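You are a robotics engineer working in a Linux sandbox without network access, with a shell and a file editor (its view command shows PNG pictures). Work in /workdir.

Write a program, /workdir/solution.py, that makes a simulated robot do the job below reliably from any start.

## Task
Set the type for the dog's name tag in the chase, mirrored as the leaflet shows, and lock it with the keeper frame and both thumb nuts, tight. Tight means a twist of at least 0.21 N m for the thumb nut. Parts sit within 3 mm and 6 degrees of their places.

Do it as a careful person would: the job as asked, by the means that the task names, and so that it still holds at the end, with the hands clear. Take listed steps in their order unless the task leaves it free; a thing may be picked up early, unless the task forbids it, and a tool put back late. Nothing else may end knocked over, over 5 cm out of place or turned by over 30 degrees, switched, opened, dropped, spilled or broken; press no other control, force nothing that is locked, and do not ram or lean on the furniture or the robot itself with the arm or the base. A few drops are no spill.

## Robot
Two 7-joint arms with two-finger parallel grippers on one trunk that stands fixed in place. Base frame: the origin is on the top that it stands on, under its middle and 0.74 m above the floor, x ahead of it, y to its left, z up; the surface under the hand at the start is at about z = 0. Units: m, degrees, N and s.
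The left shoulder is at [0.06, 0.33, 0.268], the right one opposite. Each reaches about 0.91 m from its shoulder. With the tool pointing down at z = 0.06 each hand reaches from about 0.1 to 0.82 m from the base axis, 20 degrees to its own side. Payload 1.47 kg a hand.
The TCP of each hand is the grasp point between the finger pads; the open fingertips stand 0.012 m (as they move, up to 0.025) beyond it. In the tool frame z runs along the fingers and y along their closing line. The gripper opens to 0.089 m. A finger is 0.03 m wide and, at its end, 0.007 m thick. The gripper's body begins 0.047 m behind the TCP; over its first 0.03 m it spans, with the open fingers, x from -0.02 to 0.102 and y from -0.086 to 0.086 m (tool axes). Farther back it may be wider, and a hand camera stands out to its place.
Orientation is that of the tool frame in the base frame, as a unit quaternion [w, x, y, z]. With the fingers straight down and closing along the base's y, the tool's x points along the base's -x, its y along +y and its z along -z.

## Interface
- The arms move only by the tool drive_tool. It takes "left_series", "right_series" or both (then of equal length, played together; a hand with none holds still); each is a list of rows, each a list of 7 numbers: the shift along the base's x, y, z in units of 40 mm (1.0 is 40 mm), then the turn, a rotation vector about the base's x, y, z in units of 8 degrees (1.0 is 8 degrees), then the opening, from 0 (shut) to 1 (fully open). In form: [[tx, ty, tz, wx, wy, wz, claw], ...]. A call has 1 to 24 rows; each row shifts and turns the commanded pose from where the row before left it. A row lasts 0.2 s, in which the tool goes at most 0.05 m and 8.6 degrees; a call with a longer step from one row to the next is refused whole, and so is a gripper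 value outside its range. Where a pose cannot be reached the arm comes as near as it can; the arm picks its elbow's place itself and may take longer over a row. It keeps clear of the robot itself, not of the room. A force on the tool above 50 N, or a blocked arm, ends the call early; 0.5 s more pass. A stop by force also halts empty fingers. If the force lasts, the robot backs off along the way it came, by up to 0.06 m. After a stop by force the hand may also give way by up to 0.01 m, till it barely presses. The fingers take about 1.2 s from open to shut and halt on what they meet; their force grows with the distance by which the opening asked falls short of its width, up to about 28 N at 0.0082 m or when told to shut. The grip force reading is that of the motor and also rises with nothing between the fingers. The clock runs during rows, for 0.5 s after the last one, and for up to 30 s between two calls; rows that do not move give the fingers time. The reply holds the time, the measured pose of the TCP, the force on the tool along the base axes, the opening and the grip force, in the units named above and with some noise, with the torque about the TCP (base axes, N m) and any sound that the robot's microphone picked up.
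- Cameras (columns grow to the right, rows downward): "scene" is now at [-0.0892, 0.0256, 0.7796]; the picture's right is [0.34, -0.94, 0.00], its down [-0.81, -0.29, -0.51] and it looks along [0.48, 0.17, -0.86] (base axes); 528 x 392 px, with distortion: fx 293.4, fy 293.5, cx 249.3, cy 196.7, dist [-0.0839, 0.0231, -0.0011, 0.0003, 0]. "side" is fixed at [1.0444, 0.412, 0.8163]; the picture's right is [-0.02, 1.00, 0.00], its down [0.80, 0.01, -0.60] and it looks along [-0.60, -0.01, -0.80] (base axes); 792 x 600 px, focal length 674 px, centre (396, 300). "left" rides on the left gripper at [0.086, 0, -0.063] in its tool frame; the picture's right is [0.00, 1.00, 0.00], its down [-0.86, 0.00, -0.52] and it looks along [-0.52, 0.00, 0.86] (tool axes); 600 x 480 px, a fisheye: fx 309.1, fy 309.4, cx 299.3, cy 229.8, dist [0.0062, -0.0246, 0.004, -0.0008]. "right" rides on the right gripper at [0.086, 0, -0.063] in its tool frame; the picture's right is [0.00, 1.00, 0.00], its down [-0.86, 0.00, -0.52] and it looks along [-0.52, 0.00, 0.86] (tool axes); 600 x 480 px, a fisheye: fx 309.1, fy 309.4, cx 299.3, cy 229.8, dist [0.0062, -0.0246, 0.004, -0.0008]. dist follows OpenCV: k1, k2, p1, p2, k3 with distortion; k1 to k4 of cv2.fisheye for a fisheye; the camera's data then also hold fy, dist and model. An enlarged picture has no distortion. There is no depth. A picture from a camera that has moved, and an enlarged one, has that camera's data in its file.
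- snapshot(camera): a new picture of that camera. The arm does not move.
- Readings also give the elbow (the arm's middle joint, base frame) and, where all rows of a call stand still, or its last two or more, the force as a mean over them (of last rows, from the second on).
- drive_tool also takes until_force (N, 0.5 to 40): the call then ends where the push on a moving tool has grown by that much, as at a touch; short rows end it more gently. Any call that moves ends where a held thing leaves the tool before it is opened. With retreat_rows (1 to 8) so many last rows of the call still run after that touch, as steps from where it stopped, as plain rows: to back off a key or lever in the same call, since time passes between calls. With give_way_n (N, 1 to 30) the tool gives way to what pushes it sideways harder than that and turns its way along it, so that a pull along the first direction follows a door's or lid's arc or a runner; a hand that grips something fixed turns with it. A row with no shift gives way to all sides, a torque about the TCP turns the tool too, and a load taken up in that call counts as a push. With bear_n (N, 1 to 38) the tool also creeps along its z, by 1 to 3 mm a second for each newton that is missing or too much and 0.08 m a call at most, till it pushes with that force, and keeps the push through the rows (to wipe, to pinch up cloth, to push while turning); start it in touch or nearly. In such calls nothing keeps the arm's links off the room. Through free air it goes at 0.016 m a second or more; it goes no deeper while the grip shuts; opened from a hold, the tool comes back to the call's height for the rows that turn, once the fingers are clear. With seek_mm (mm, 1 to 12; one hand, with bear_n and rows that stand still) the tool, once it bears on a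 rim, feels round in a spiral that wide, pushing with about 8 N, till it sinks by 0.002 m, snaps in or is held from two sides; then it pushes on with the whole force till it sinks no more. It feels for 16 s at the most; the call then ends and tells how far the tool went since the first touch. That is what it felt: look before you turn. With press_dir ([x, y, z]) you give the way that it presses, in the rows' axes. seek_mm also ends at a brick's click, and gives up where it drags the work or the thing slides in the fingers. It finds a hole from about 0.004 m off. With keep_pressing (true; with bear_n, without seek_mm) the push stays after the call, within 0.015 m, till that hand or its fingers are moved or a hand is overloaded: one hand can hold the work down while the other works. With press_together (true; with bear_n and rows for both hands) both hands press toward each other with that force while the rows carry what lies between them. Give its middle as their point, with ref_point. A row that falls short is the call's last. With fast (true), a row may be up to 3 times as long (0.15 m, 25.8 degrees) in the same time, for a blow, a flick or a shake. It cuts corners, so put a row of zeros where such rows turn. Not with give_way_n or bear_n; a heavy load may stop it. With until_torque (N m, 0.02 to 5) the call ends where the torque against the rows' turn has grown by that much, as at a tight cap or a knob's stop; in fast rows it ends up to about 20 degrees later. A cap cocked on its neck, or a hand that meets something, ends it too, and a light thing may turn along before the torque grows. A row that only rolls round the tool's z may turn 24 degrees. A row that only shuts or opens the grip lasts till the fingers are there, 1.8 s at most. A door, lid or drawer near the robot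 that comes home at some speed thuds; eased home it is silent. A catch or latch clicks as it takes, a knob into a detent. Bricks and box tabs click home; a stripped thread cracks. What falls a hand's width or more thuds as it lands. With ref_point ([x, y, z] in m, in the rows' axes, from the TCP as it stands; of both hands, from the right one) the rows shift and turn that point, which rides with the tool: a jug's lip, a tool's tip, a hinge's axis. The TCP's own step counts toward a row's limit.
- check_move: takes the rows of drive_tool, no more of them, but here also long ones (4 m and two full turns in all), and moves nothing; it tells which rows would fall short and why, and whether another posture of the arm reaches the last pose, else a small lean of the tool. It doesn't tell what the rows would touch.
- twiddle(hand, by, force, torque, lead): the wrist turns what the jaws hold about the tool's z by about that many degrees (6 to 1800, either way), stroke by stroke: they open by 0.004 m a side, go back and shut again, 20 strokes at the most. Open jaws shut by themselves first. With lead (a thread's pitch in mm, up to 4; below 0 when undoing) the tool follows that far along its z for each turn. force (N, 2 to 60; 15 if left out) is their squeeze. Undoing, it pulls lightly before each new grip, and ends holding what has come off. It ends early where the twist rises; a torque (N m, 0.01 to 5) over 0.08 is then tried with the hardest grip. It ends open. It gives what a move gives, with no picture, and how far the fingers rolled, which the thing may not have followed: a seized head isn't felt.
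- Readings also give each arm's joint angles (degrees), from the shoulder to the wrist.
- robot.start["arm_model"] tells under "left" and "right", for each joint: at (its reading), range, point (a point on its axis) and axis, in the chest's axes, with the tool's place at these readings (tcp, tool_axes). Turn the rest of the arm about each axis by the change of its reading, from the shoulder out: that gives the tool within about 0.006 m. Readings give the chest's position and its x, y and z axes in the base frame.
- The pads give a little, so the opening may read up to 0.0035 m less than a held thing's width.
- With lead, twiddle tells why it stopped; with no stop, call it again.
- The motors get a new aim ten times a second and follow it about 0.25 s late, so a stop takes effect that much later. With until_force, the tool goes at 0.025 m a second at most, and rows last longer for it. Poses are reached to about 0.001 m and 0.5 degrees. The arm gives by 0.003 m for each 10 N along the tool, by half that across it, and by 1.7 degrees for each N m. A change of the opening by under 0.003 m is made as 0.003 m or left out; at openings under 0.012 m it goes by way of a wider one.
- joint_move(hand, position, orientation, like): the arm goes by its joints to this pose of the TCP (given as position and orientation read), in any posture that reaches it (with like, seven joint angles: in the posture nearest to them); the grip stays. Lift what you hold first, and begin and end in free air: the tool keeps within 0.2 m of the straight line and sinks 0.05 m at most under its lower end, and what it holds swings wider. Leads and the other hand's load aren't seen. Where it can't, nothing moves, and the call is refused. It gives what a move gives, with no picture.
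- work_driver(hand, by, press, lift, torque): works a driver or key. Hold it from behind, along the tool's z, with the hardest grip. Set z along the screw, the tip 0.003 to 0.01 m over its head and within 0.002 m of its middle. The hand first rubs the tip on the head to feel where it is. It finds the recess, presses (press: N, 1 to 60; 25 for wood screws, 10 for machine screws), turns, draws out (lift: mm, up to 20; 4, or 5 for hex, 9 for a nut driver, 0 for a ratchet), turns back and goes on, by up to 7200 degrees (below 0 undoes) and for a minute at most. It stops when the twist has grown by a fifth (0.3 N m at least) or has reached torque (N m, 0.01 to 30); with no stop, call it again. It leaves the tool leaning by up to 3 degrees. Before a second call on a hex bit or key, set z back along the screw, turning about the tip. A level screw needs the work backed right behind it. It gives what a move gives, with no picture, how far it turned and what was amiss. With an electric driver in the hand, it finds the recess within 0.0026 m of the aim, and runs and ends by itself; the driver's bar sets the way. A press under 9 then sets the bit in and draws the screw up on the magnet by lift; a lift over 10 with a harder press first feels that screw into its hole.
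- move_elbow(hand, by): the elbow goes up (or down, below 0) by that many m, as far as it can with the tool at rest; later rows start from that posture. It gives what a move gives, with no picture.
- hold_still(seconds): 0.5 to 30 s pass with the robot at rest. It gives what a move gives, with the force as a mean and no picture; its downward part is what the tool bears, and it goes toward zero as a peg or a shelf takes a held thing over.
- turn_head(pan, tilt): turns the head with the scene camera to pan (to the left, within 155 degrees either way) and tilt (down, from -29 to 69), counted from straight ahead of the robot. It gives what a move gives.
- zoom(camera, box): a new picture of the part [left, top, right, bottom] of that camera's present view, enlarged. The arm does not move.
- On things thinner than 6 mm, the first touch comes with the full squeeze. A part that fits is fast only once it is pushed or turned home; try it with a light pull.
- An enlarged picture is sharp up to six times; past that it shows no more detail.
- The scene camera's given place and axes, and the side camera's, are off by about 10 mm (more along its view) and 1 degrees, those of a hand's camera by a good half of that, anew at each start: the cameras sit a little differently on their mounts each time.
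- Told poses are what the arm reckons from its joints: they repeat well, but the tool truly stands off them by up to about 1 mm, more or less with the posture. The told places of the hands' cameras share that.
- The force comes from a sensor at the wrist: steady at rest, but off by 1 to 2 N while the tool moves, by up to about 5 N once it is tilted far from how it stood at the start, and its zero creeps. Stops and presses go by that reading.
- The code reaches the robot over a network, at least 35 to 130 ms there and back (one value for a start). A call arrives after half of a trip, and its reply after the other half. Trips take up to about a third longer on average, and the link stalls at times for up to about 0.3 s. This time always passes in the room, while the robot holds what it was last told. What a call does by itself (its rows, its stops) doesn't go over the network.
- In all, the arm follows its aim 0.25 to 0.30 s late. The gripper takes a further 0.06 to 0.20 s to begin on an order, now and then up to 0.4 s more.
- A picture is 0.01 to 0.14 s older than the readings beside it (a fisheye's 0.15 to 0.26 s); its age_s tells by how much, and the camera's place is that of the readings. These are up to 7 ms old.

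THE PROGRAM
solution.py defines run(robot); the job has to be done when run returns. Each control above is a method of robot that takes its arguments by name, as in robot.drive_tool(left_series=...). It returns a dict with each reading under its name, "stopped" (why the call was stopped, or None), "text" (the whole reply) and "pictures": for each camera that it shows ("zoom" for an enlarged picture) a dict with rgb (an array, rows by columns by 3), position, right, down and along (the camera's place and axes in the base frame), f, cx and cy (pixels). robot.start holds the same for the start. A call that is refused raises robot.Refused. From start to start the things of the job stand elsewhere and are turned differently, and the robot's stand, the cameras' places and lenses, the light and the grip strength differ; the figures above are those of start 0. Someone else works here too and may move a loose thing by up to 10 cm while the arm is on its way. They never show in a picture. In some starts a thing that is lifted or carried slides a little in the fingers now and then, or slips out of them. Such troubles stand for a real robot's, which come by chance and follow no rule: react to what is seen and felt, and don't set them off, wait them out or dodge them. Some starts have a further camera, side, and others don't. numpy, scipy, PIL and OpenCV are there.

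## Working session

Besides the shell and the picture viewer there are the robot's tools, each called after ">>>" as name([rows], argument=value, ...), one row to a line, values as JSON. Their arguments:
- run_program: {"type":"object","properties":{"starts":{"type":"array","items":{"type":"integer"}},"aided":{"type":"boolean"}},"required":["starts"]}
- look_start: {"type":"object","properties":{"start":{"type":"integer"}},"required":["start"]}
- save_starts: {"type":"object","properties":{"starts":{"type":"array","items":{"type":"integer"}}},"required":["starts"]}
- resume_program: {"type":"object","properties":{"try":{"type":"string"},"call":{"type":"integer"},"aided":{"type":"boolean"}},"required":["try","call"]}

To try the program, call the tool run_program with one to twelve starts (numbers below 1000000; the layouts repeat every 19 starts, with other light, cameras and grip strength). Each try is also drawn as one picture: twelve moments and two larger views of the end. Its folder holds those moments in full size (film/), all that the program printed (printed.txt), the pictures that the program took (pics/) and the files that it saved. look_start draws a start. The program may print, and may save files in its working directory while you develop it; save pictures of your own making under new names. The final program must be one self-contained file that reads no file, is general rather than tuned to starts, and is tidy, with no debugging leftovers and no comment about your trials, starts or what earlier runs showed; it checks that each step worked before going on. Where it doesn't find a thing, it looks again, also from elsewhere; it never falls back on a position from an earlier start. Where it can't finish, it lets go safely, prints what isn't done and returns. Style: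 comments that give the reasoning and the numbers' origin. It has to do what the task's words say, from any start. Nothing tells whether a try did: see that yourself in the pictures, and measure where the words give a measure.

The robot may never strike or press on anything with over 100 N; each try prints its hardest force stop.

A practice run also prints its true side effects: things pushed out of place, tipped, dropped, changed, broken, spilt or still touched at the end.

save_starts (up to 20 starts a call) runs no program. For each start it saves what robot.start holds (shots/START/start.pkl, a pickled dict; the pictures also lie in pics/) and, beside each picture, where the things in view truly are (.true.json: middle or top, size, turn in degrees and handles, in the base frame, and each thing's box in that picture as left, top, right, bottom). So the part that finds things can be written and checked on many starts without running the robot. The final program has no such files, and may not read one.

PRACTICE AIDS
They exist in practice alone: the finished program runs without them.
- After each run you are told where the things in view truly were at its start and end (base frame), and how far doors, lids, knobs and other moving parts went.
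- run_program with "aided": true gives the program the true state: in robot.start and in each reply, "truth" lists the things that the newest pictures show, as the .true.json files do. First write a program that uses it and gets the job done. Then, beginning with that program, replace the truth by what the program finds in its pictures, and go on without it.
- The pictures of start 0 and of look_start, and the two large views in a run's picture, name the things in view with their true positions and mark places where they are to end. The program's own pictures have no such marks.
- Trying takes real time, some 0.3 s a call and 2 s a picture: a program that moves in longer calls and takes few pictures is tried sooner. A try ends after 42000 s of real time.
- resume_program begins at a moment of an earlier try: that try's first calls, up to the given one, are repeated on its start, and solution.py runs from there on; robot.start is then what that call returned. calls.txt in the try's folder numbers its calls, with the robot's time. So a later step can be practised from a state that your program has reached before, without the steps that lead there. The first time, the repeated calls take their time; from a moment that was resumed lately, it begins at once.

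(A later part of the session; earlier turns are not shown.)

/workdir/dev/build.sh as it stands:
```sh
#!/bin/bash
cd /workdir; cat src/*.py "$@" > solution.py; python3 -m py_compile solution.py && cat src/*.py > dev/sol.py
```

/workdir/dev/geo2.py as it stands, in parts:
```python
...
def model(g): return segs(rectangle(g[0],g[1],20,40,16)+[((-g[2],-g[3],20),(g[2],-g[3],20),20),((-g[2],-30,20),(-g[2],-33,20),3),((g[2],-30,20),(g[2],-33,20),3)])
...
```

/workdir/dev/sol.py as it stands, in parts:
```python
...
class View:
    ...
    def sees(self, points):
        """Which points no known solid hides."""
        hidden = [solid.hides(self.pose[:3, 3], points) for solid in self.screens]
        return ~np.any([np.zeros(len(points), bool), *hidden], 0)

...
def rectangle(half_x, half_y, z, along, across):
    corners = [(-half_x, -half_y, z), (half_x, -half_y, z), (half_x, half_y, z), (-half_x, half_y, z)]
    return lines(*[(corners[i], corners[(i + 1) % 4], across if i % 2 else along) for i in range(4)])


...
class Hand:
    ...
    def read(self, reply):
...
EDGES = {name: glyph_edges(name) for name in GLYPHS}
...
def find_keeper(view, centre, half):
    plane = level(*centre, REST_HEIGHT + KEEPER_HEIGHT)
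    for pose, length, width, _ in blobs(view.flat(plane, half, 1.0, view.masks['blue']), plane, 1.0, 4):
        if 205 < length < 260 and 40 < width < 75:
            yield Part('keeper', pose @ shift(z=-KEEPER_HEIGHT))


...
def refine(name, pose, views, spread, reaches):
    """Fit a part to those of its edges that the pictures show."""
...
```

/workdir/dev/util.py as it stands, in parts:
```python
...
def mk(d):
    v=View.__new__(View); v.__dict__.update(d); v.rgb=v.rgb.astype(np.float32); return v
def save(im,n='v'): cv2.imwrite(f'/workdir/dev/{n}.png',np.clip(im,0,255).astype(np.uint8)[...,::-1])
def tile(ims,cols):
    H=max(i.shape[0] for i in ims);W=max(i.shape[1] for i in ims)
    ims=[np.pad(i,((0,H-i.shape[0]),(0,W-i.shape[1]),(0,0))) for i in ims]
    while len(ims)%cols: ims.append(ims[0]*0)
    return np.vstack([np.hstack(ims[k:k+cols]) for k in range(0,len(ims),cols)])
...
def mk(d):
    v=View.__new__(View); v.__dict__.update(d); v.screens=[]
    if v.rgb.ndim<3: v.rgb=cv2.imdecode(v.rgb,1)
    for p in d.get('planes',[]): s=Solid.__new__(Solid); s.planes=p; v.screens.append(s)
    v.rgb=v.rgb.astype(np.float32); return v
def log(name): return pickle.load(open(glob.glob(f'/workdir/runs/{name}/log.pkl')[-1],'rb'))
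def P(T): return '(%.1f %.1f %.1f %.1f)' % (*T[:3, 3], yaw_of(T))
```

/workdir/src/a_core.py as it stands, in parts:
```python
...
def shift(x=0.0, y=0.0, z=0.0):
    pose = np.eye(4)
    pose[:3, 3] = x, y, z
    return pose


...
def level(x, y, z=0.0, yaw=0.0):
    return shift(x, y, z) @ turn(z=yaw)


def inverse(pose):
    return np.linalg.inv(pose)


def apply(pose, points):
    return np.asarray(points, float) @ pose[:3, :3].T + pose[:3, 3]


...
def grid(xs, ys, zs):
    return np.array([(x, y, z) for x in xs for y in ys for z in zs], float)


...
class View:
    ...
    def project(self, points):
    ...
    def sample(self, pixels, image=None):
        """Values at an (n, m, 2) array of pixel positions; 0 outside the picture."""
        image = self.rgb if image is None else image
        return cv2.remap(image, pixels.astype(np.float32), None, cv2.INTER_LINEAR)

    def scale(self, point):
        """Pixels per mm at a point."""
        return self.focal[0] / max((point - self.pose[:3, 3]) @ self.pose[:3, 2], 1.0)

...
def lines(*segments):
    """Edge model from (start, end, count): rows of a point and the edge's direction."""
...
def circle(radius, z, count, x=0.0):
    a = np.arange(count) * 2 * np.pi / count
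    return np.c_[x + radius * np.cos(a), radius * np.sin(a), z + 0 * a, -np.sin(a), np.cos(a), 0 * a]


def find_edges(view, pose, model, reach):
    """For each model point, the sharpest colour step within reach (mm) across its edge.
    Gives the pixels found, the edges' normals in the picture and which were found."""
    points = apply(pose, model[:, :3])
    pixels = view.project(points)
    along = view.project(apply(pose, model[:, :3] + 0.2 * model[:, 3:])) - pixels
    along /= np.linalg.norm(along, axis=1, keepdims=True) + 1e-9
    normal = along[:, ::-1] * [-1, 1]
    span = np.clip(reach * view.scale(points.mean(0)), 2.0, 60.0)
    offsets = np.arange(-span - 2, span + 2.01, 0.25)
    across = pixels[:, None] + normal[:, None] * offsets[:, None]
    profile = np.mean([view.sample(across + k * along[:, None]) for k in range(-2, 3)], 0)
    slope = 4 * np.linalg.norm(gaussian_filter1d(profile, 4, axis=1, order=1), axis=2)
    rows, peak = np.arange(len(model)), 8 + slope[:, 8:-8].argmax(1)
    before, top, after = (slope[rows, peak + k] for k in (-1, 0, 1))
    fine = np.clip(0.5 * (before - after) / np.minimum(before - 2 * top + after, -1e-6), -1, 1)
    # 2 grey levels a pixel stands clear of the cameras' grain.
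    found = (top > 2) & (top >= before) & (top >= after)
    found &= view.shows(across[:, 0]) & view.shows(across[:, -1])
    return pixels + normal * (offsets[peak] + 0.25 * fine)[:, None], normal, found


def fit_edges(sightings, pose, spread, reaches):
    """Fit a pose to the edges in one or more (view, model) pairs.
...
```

```bash
cd /workdir
python3 - <<'E'
p='src/a_core.py'; s=open(p).read()
s=s.replace('''def find_edges(view, pose, model, reach):
    """For each model point, the sharpest colour step within reach (mm) across its edge.
    Gives the pixels found, the edges' normals in the picture and which were found."""
    points = apply(pose, model[:, :3])
    pixels = view.project(points)
    along = view.project(apply(pose, model[:, :3] + 0.2 * model[:, 3:])) - pixels
    along /= np.linalg.norm(along, axis=1, keepdims=True) + 1e-9
    normal = along[:, ::-1] * [-1, 1]
    span = np.clip(reach * view.scale(points.mean(0)), 2.0, 60.0)
''','''def drawn(view, pose, model):
    """A model in a picture: its pixels, and the directions along and across its edges."""
    pixels = view.project(apply(pose, model[:, :3]))
    along = view.project(apply(pose, model[:, :3] + 0.2 * model[:, 3:])) - pixels
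    along /= np.linalg.norm(along, axis=1, keepdims=True) + 1e-9
    return pixels, along, along[:, ::-1] * [-1, 1]


def likeliest(view, pose, model, changes, blur):
    """Of some changes to a pose, the one that lays the model best on the picture's edges.
    blur (mm) suits the spacing of the changes."""
    normal = drawn(view, pose, model)[2]
    sigma = max(blur * view.scale(apply(pose, model[:, :3].mean(0))), 0.8)
    smooth = cv2.GaussianBlur(np.log(view.rgb + 12), (0, 0), sigma)
    pixels = view.project(np.array([apply(pose @ change, model[:, :3]) for change in changes]))
    slope = sum(view.sample(pixels, np.gradient(smooth, axis=1 - k)) * normal[:, k, None] for k in (0, 1))
    return pose @ changes[np.tanh(8 * sigma * np.linalg.norm(slope, axis=2)).sum(1).argmax()]


def find_edges(view, pose, model, reach):
    """For each model point, the sharpest colour step within reach (mm) across its edge.
    Gives the pixels found, the edges' normals in the picture and which were found."""
    pixels, along, normal = drawn(view, pose, model)
    span = np.clip(reach * view.scale(apply(pose, model[:, :3].mean(0))), 2.0, 60.0)
''')
open(p,'w').write(s)
E
dev/build.sh; cd dev; cat >> util.py <<'E'
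def overlay(v,pose,model,col=(255,0,0),k=1,im=None):
    im=cv2.resize(v.rgb,None,fx=k,fy=k,interpolation=cv2.INTER_CUBIC) if im is None else im
    for p in v.project(apply(pose,model[:,:3])): cv2.circle(im,tuple(int(x) for x in ((p+.5)*k-.5)*16),16,col,-1,cv2.LINE_AA,4)
    return im
E
cat > t.py <<'E'
from util import *
L=log('017_start3')
def stud_edges(pose,view,rt=2.0,rs=2.9):
    x,y,_=apply(inverse(pose),view.pose[:3,3]); a=np.array([-y,x])/np.hypot(x,y)*rs
    return np.vstack([circle(rt,22,20),lines(((*a,10),(*a,19),14),((*-a,10),(*-a,19),14))])
pose=level(434.5,315.3,22.2); S=[];ims=[]
for n,d,T in L:
    v=mk(d); m=stud_edges(pose,v)
    p=likeliest(v,pose,m,[shift(*g) for g in grid(np.arange(-4,4.1,.4),np.arange(-4,4.1,.4),[0])],.3)
    q,s=fit_edges([(v,m)],p,[1,1,0,0,0,0],[.6,.3]); q2,s2=fit_edges([(v,m)],p,[1,1,2,0,0,0],[.6,.3])
    print(P(T),P(p),P(q),round(s,2),P(q2),round(s2,2)); S.append((v,m)); ims.append(overlay(v,q,m)[150:450,150:450])
for idx in [(0,1),(1,2),(3,4),(0,3),(0,1,2,3,4),(1,5)]:
    q3,s=fit_edges([S[i] for i in idx],q,[2,2,3,0,0,0],[1,.6,.3]); print(idx,P(q3),s)
save(cv2.resize(tile(ims,3),None,fx=1.5,fy=1.5))
E
python3 t.py
```

```text
(429.9 316.6 119.6 5.4) (430.9 316.1 22.2 0.0) (430.9 316.0 22.2 0.0) 1.0 (433.0 316.2 25.2 0.0) 1.0
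(429.5 315.8 94.5 5.4) (430.9 315.7 22.2 0.0) (431.0 315.9 22.2 0.0) 1.0 (433.4 316.1 25.1 0.0) 1.0
(405.4 316.4 84.5 5.4) (431.3 316.1 22.2 0.0) (431.4 316.1 22.2 0.0) 0.98 (433.4 316.3 25.3 0.0) 1.0
(430.3 336.4 89.8 5.4) (431.3 316.1 22.2 0.0) (431.5 316.0 22.2 0.0) 1.0 (433.8 316.7 24.8 0.0) 1.0
(429.5 295.7 89.4 5.4) (431.3 316.1 22.2 0.0) (431.4 316.0 22.2 0.0) 0.98 (433.6 315.6 24.8 0.0) 1.0
(429.5 316.5 110.5 -84.6) (432.5 317.7 22.2 0.0) (432.3 317.5 22.2 0.0) 1.0 (432.4 314.6 26.1 0.0) 1.0
(0, 1) (428.6 317.0 17.6 0.0) 0.4166666666666667
(1, 2) (427.7 316.9 16.4 0.0) 0.375
(3, 4) (430.4 317.1 19.9 0.0) 0.3333333333333333
(0, 3) (431.4 317.2 21.4 0.0) 0.3541666666666667
(0, 1, 2, 3, 4) (430.3 317.1 19.9 0.0) 0.3458333333333333
(1, 5) (432.3 317.3 22.5 0.0) 0.6875
```

View /workdir/dev/v.png

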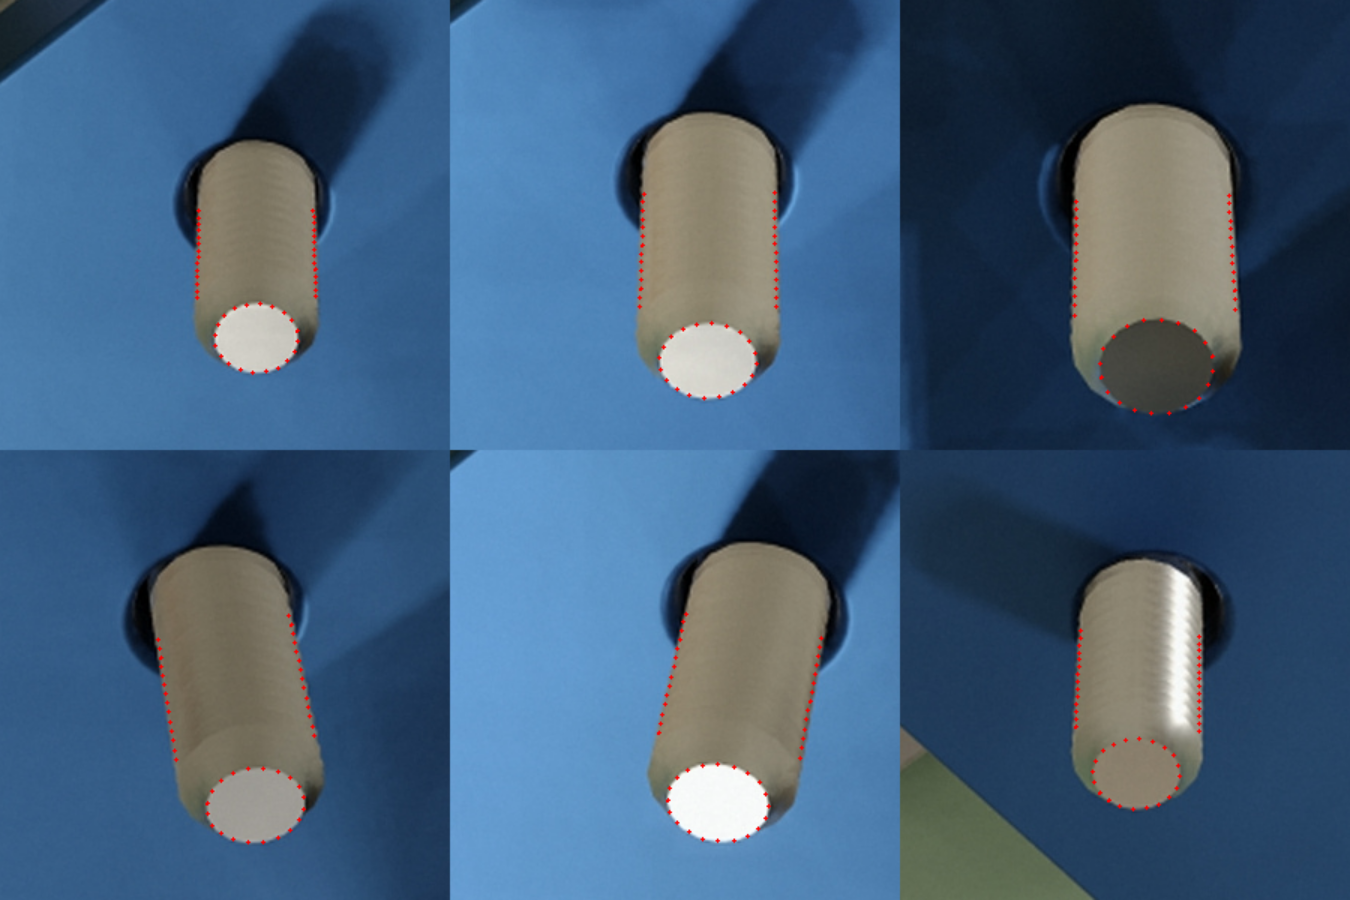

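```bash
cd /workdir/dev && cat setup_.py plan_all.py; cat > t.py <<'E'
from util import *
L=log('016_start3')
n,d,T=L[84]; v=mk(d)
p=likeliest(v,level(74,-46),EDGES['nut'],[shift(*g) for g in grid(np.arange(-6,6.1,.5),np.arange(-6,6.1,.5),[0])],.4)
print(P(refine('nut',p,[v],[2,2,0,0,0,0],[1.2,.8,.5])[0]))
n,d,T=L[83]; v=mk(d)
im=cv2.resize(v.rgb,None,fx=2,fy=2)*1.6
for r,z in ((48,0),(48,45),(36,45),(36,100)):
    im=overlay(v,np.eye(4),circle(r,z,80),k=2,im=im)
im=overlay(v,np.eye(4),np.vstack([rectangle(70,26,88,30,10),rectangle(70,26,118,30,10)]),(0,255,255),k=2,im=im)
save(im[300:,300:])
E
python3 t.py
```

```text
from util import *
import time
CH={}
for s in (1,5,16): CH[s]=(250,-203,-45)
for s in (6,8,11,12,13,15,18,10,17): CH[s]=(320,-203,-45)
for s in (0,2,3,7,9): CH[s]=(362,250,-135)
CH[4]=(517,-68,0); CH[14]=(617,-68,0)
class FH:
    def __init__(s,st,side): s.side=side; s.kinematics=Kinematics(st,side); s.joints=np.array(st[side+'_joint angles'])
def setup(s):
    st=start(s); H=[FH(st,x) for x in('left','right')]; room=Room(H); b=Bench(None,H,room); tr=truth(s)
    tb=[T for n,T in tr if n=='T']
    c=CH[s%19]
    if tb and c[2]==-45: c=(250 if tb[0][0,3]<130 else 320,-203,-45)
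    b.chase=level(c[0],c[1],22,c[2]); b.leaflet=[T for n,T in tr if n=='leaflet'][0]@shift(y=-96); room.furnish(b.chase,b.leaflet,10)
    b.loose=[Part(n,T) for n,T in tr if n in GLYPHS or n in('nut','keeper')]
    b.overviews=[View(st['pictures'][k]) for k in('scene','side')]
    tag=[T for n,T in tr if 'tag' in n or 'rest' in n]
    def bare(name,pose):
        x,y,_=size_of(name); pts=apply(pose, grid(np.linspace(-x / 2 - 25, x / 2 + 25, int(x / 10) + 6), np.linspace(-y / 2 - 25, y / 2 + 25, 9), [3]))
        c=apply(inverse(b.chase),pts)
        return c[:,1].min()>-335 and gap_to(b.solids()+room.bases+MAST+room.furniture+[box(T,90,32,0,9) for T in tag],balls(pts,0))>0
    b.is_bare=bare
    for h in H: h.start=h.joints; h.joints=room.parked[h]; h.pose=h.kinematics.forward(h.joints)[0]
    return H,room,b
from setup_ import *
for s in map(int,sys.argv[1:]):
    H,room,b=setup(s)
    out=f'== {s} start gaps'
    for h in H:
        T=h.kinematics.forward(h.start)[0]; q=h.start
        if T[2,3]<340 and abs(q[2])<15:
            q1=h.kinematics.solve(shift(z=340-T[2,3])@T); q=q if q1 is None else q1
        def g(q):
            t,p,a=h.kinematics.forward(q); B=np.vstack([arm_balls(p,a),carried(t,np.vstack([HAND_BALLS,finger_balls(88)]))]); return gap_to([easel(b.leaflet,0)],B),gap_to(room.furniture[1:],B)
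        out+=' %s'%np.min([g(x) for x in np.linspace(q,room.parked[h],15)],0).round()
        h.joints=room.parked[h]; h.pose=h.kinematics.forward(h.joints)[0]
    pl=Planner(b); t=time.time()
    for name,place in STEPS:
        for k in range(3):
            part=min(b.named(name),key=lambda p:apart(p.pose,b.chase@place))
            try: m=pl.plan(part,place)
            except Trouble as e: out+=f'\n  FAIL {name} {P(part.pose)}'; b.loose.remove(part); break
            h=m.hand; rs=''
            for o in H:
                if o is not h and o.joints is not room.parked[o]:
                    r=room.route(o,room.parked[o],finger_balls(40)); rs+='p'+('X' if r is None else str(len(r))); o.joints=room.parked[o]
            for T,load in((approach(m.source@m.grasp.tool,pick_rise(name))[0],m.grasp.fingers),(approach(m.goal@m.grasp.tool)[0],np.vstack([m.grasp.fingers,m.grasp.load]))):
                q=h.kinematics.solve(T); r=room.route(h,q,load); rs+='X' if r is None else str(len(r)); h.joints=q
            out+=f' | {name} {h.side[0]} {m.cost:.0f} r{rs}'+('' if m.final else f' {m.grasp.key}->')
            b.loose.remove(part)
            if m.final: b.seated.append(Part(name,place)); break
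            b.loose.append(Part(name,m.goal))
    print(out,f'{time.time()-t:.0f}s',flush=True)
(73.5 -42.6 0.0 0.0)
```

View /workdir/dev/v.png

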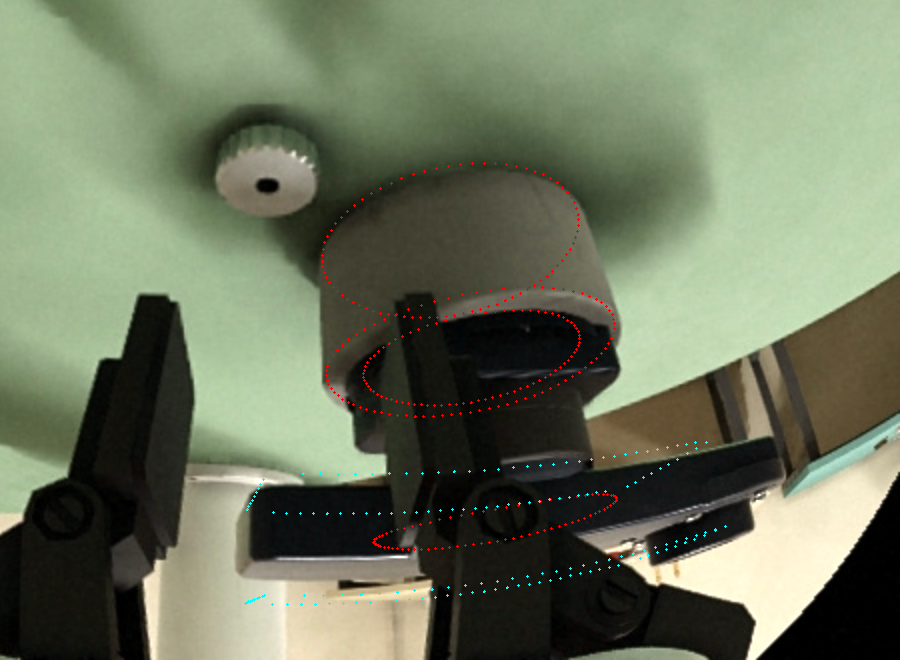

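```bash
cd /workdir/dev && cat > t.py <<'E'
from util import *
L=log('016_start3')
ims=[]
for i,p0,sp,re in [(64,level(268.9,64.6,10.2,33.),[3,3,2,0,0,2],[3,1.4,.8,.5]),(65,level(269,64.6,11.6,33.),[3,3,2,0,0,2],[3,1.4,.8,.5]),(66,level(266,62.6,11.6,33.),[3,3,2,0,0,2],[3,1.4,.8,.5]),(68,level(283,324.6,0,-135),[3,3,2,0,0,2],[3,1.4,.8,.5]),(69,level(268,310,0.3,-135.5),[3,3,2,0,0,2],[3,1.4,.8,.5]),(70,level(268,310,0.3,-135.5),[3,3,2,0,0,2],[3,1.4,.8,.5])]:
    v=mk(L[i][1]); 
    if i==68:
        p0=next(find_keeper(v,p0[:2,3],260)).pose; p0[2,3]=0; print(P(p0))
    q,s=refine('keeper',p0,[v],sp,re); print(i,P(L[i][2]),P(q),round(s,2))
    m=EDGES['keeper']; pts=apply(q,m[:,:3]); m=m[v.sees(pts)]
    im=overlay(v,q,m,k=2)
    ims.append(im[:,350:850])
save(tile(ims,6)[:,:,:])
im=cv2.imread('v.png'); cv2.imwrite('v.png',cv2.resize(im,None,fx=.66,fy=.66,interpolation=cv2.INTER_AREA))
E
python3 t.py
```

```text
64 (250.8 48.0 166.9 33.4) (269.0 64.7 10.1 33.0) 0.77
65 (247.5 51.0 34.4 33.0) (268.8 64.1 11.9 33.2) 0.63
66 (248.8 51.1 36.4 33.0) (265.2 61.6 11.8 33.2) 0.6
(268.1 309.4 0.0 44.7)
68 (283.4 324.6 154.5 -135.0) (268.2 309.9 0.2 44.6) 0.99
69 (268.2 309.9 24.8 -135.7) (267.1 309.3 0.7 -135.5) 0.86
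70 (268.2 310.2 25.0 -135.2) (267.2 309.3 0.7 -135.5) 0.76
```

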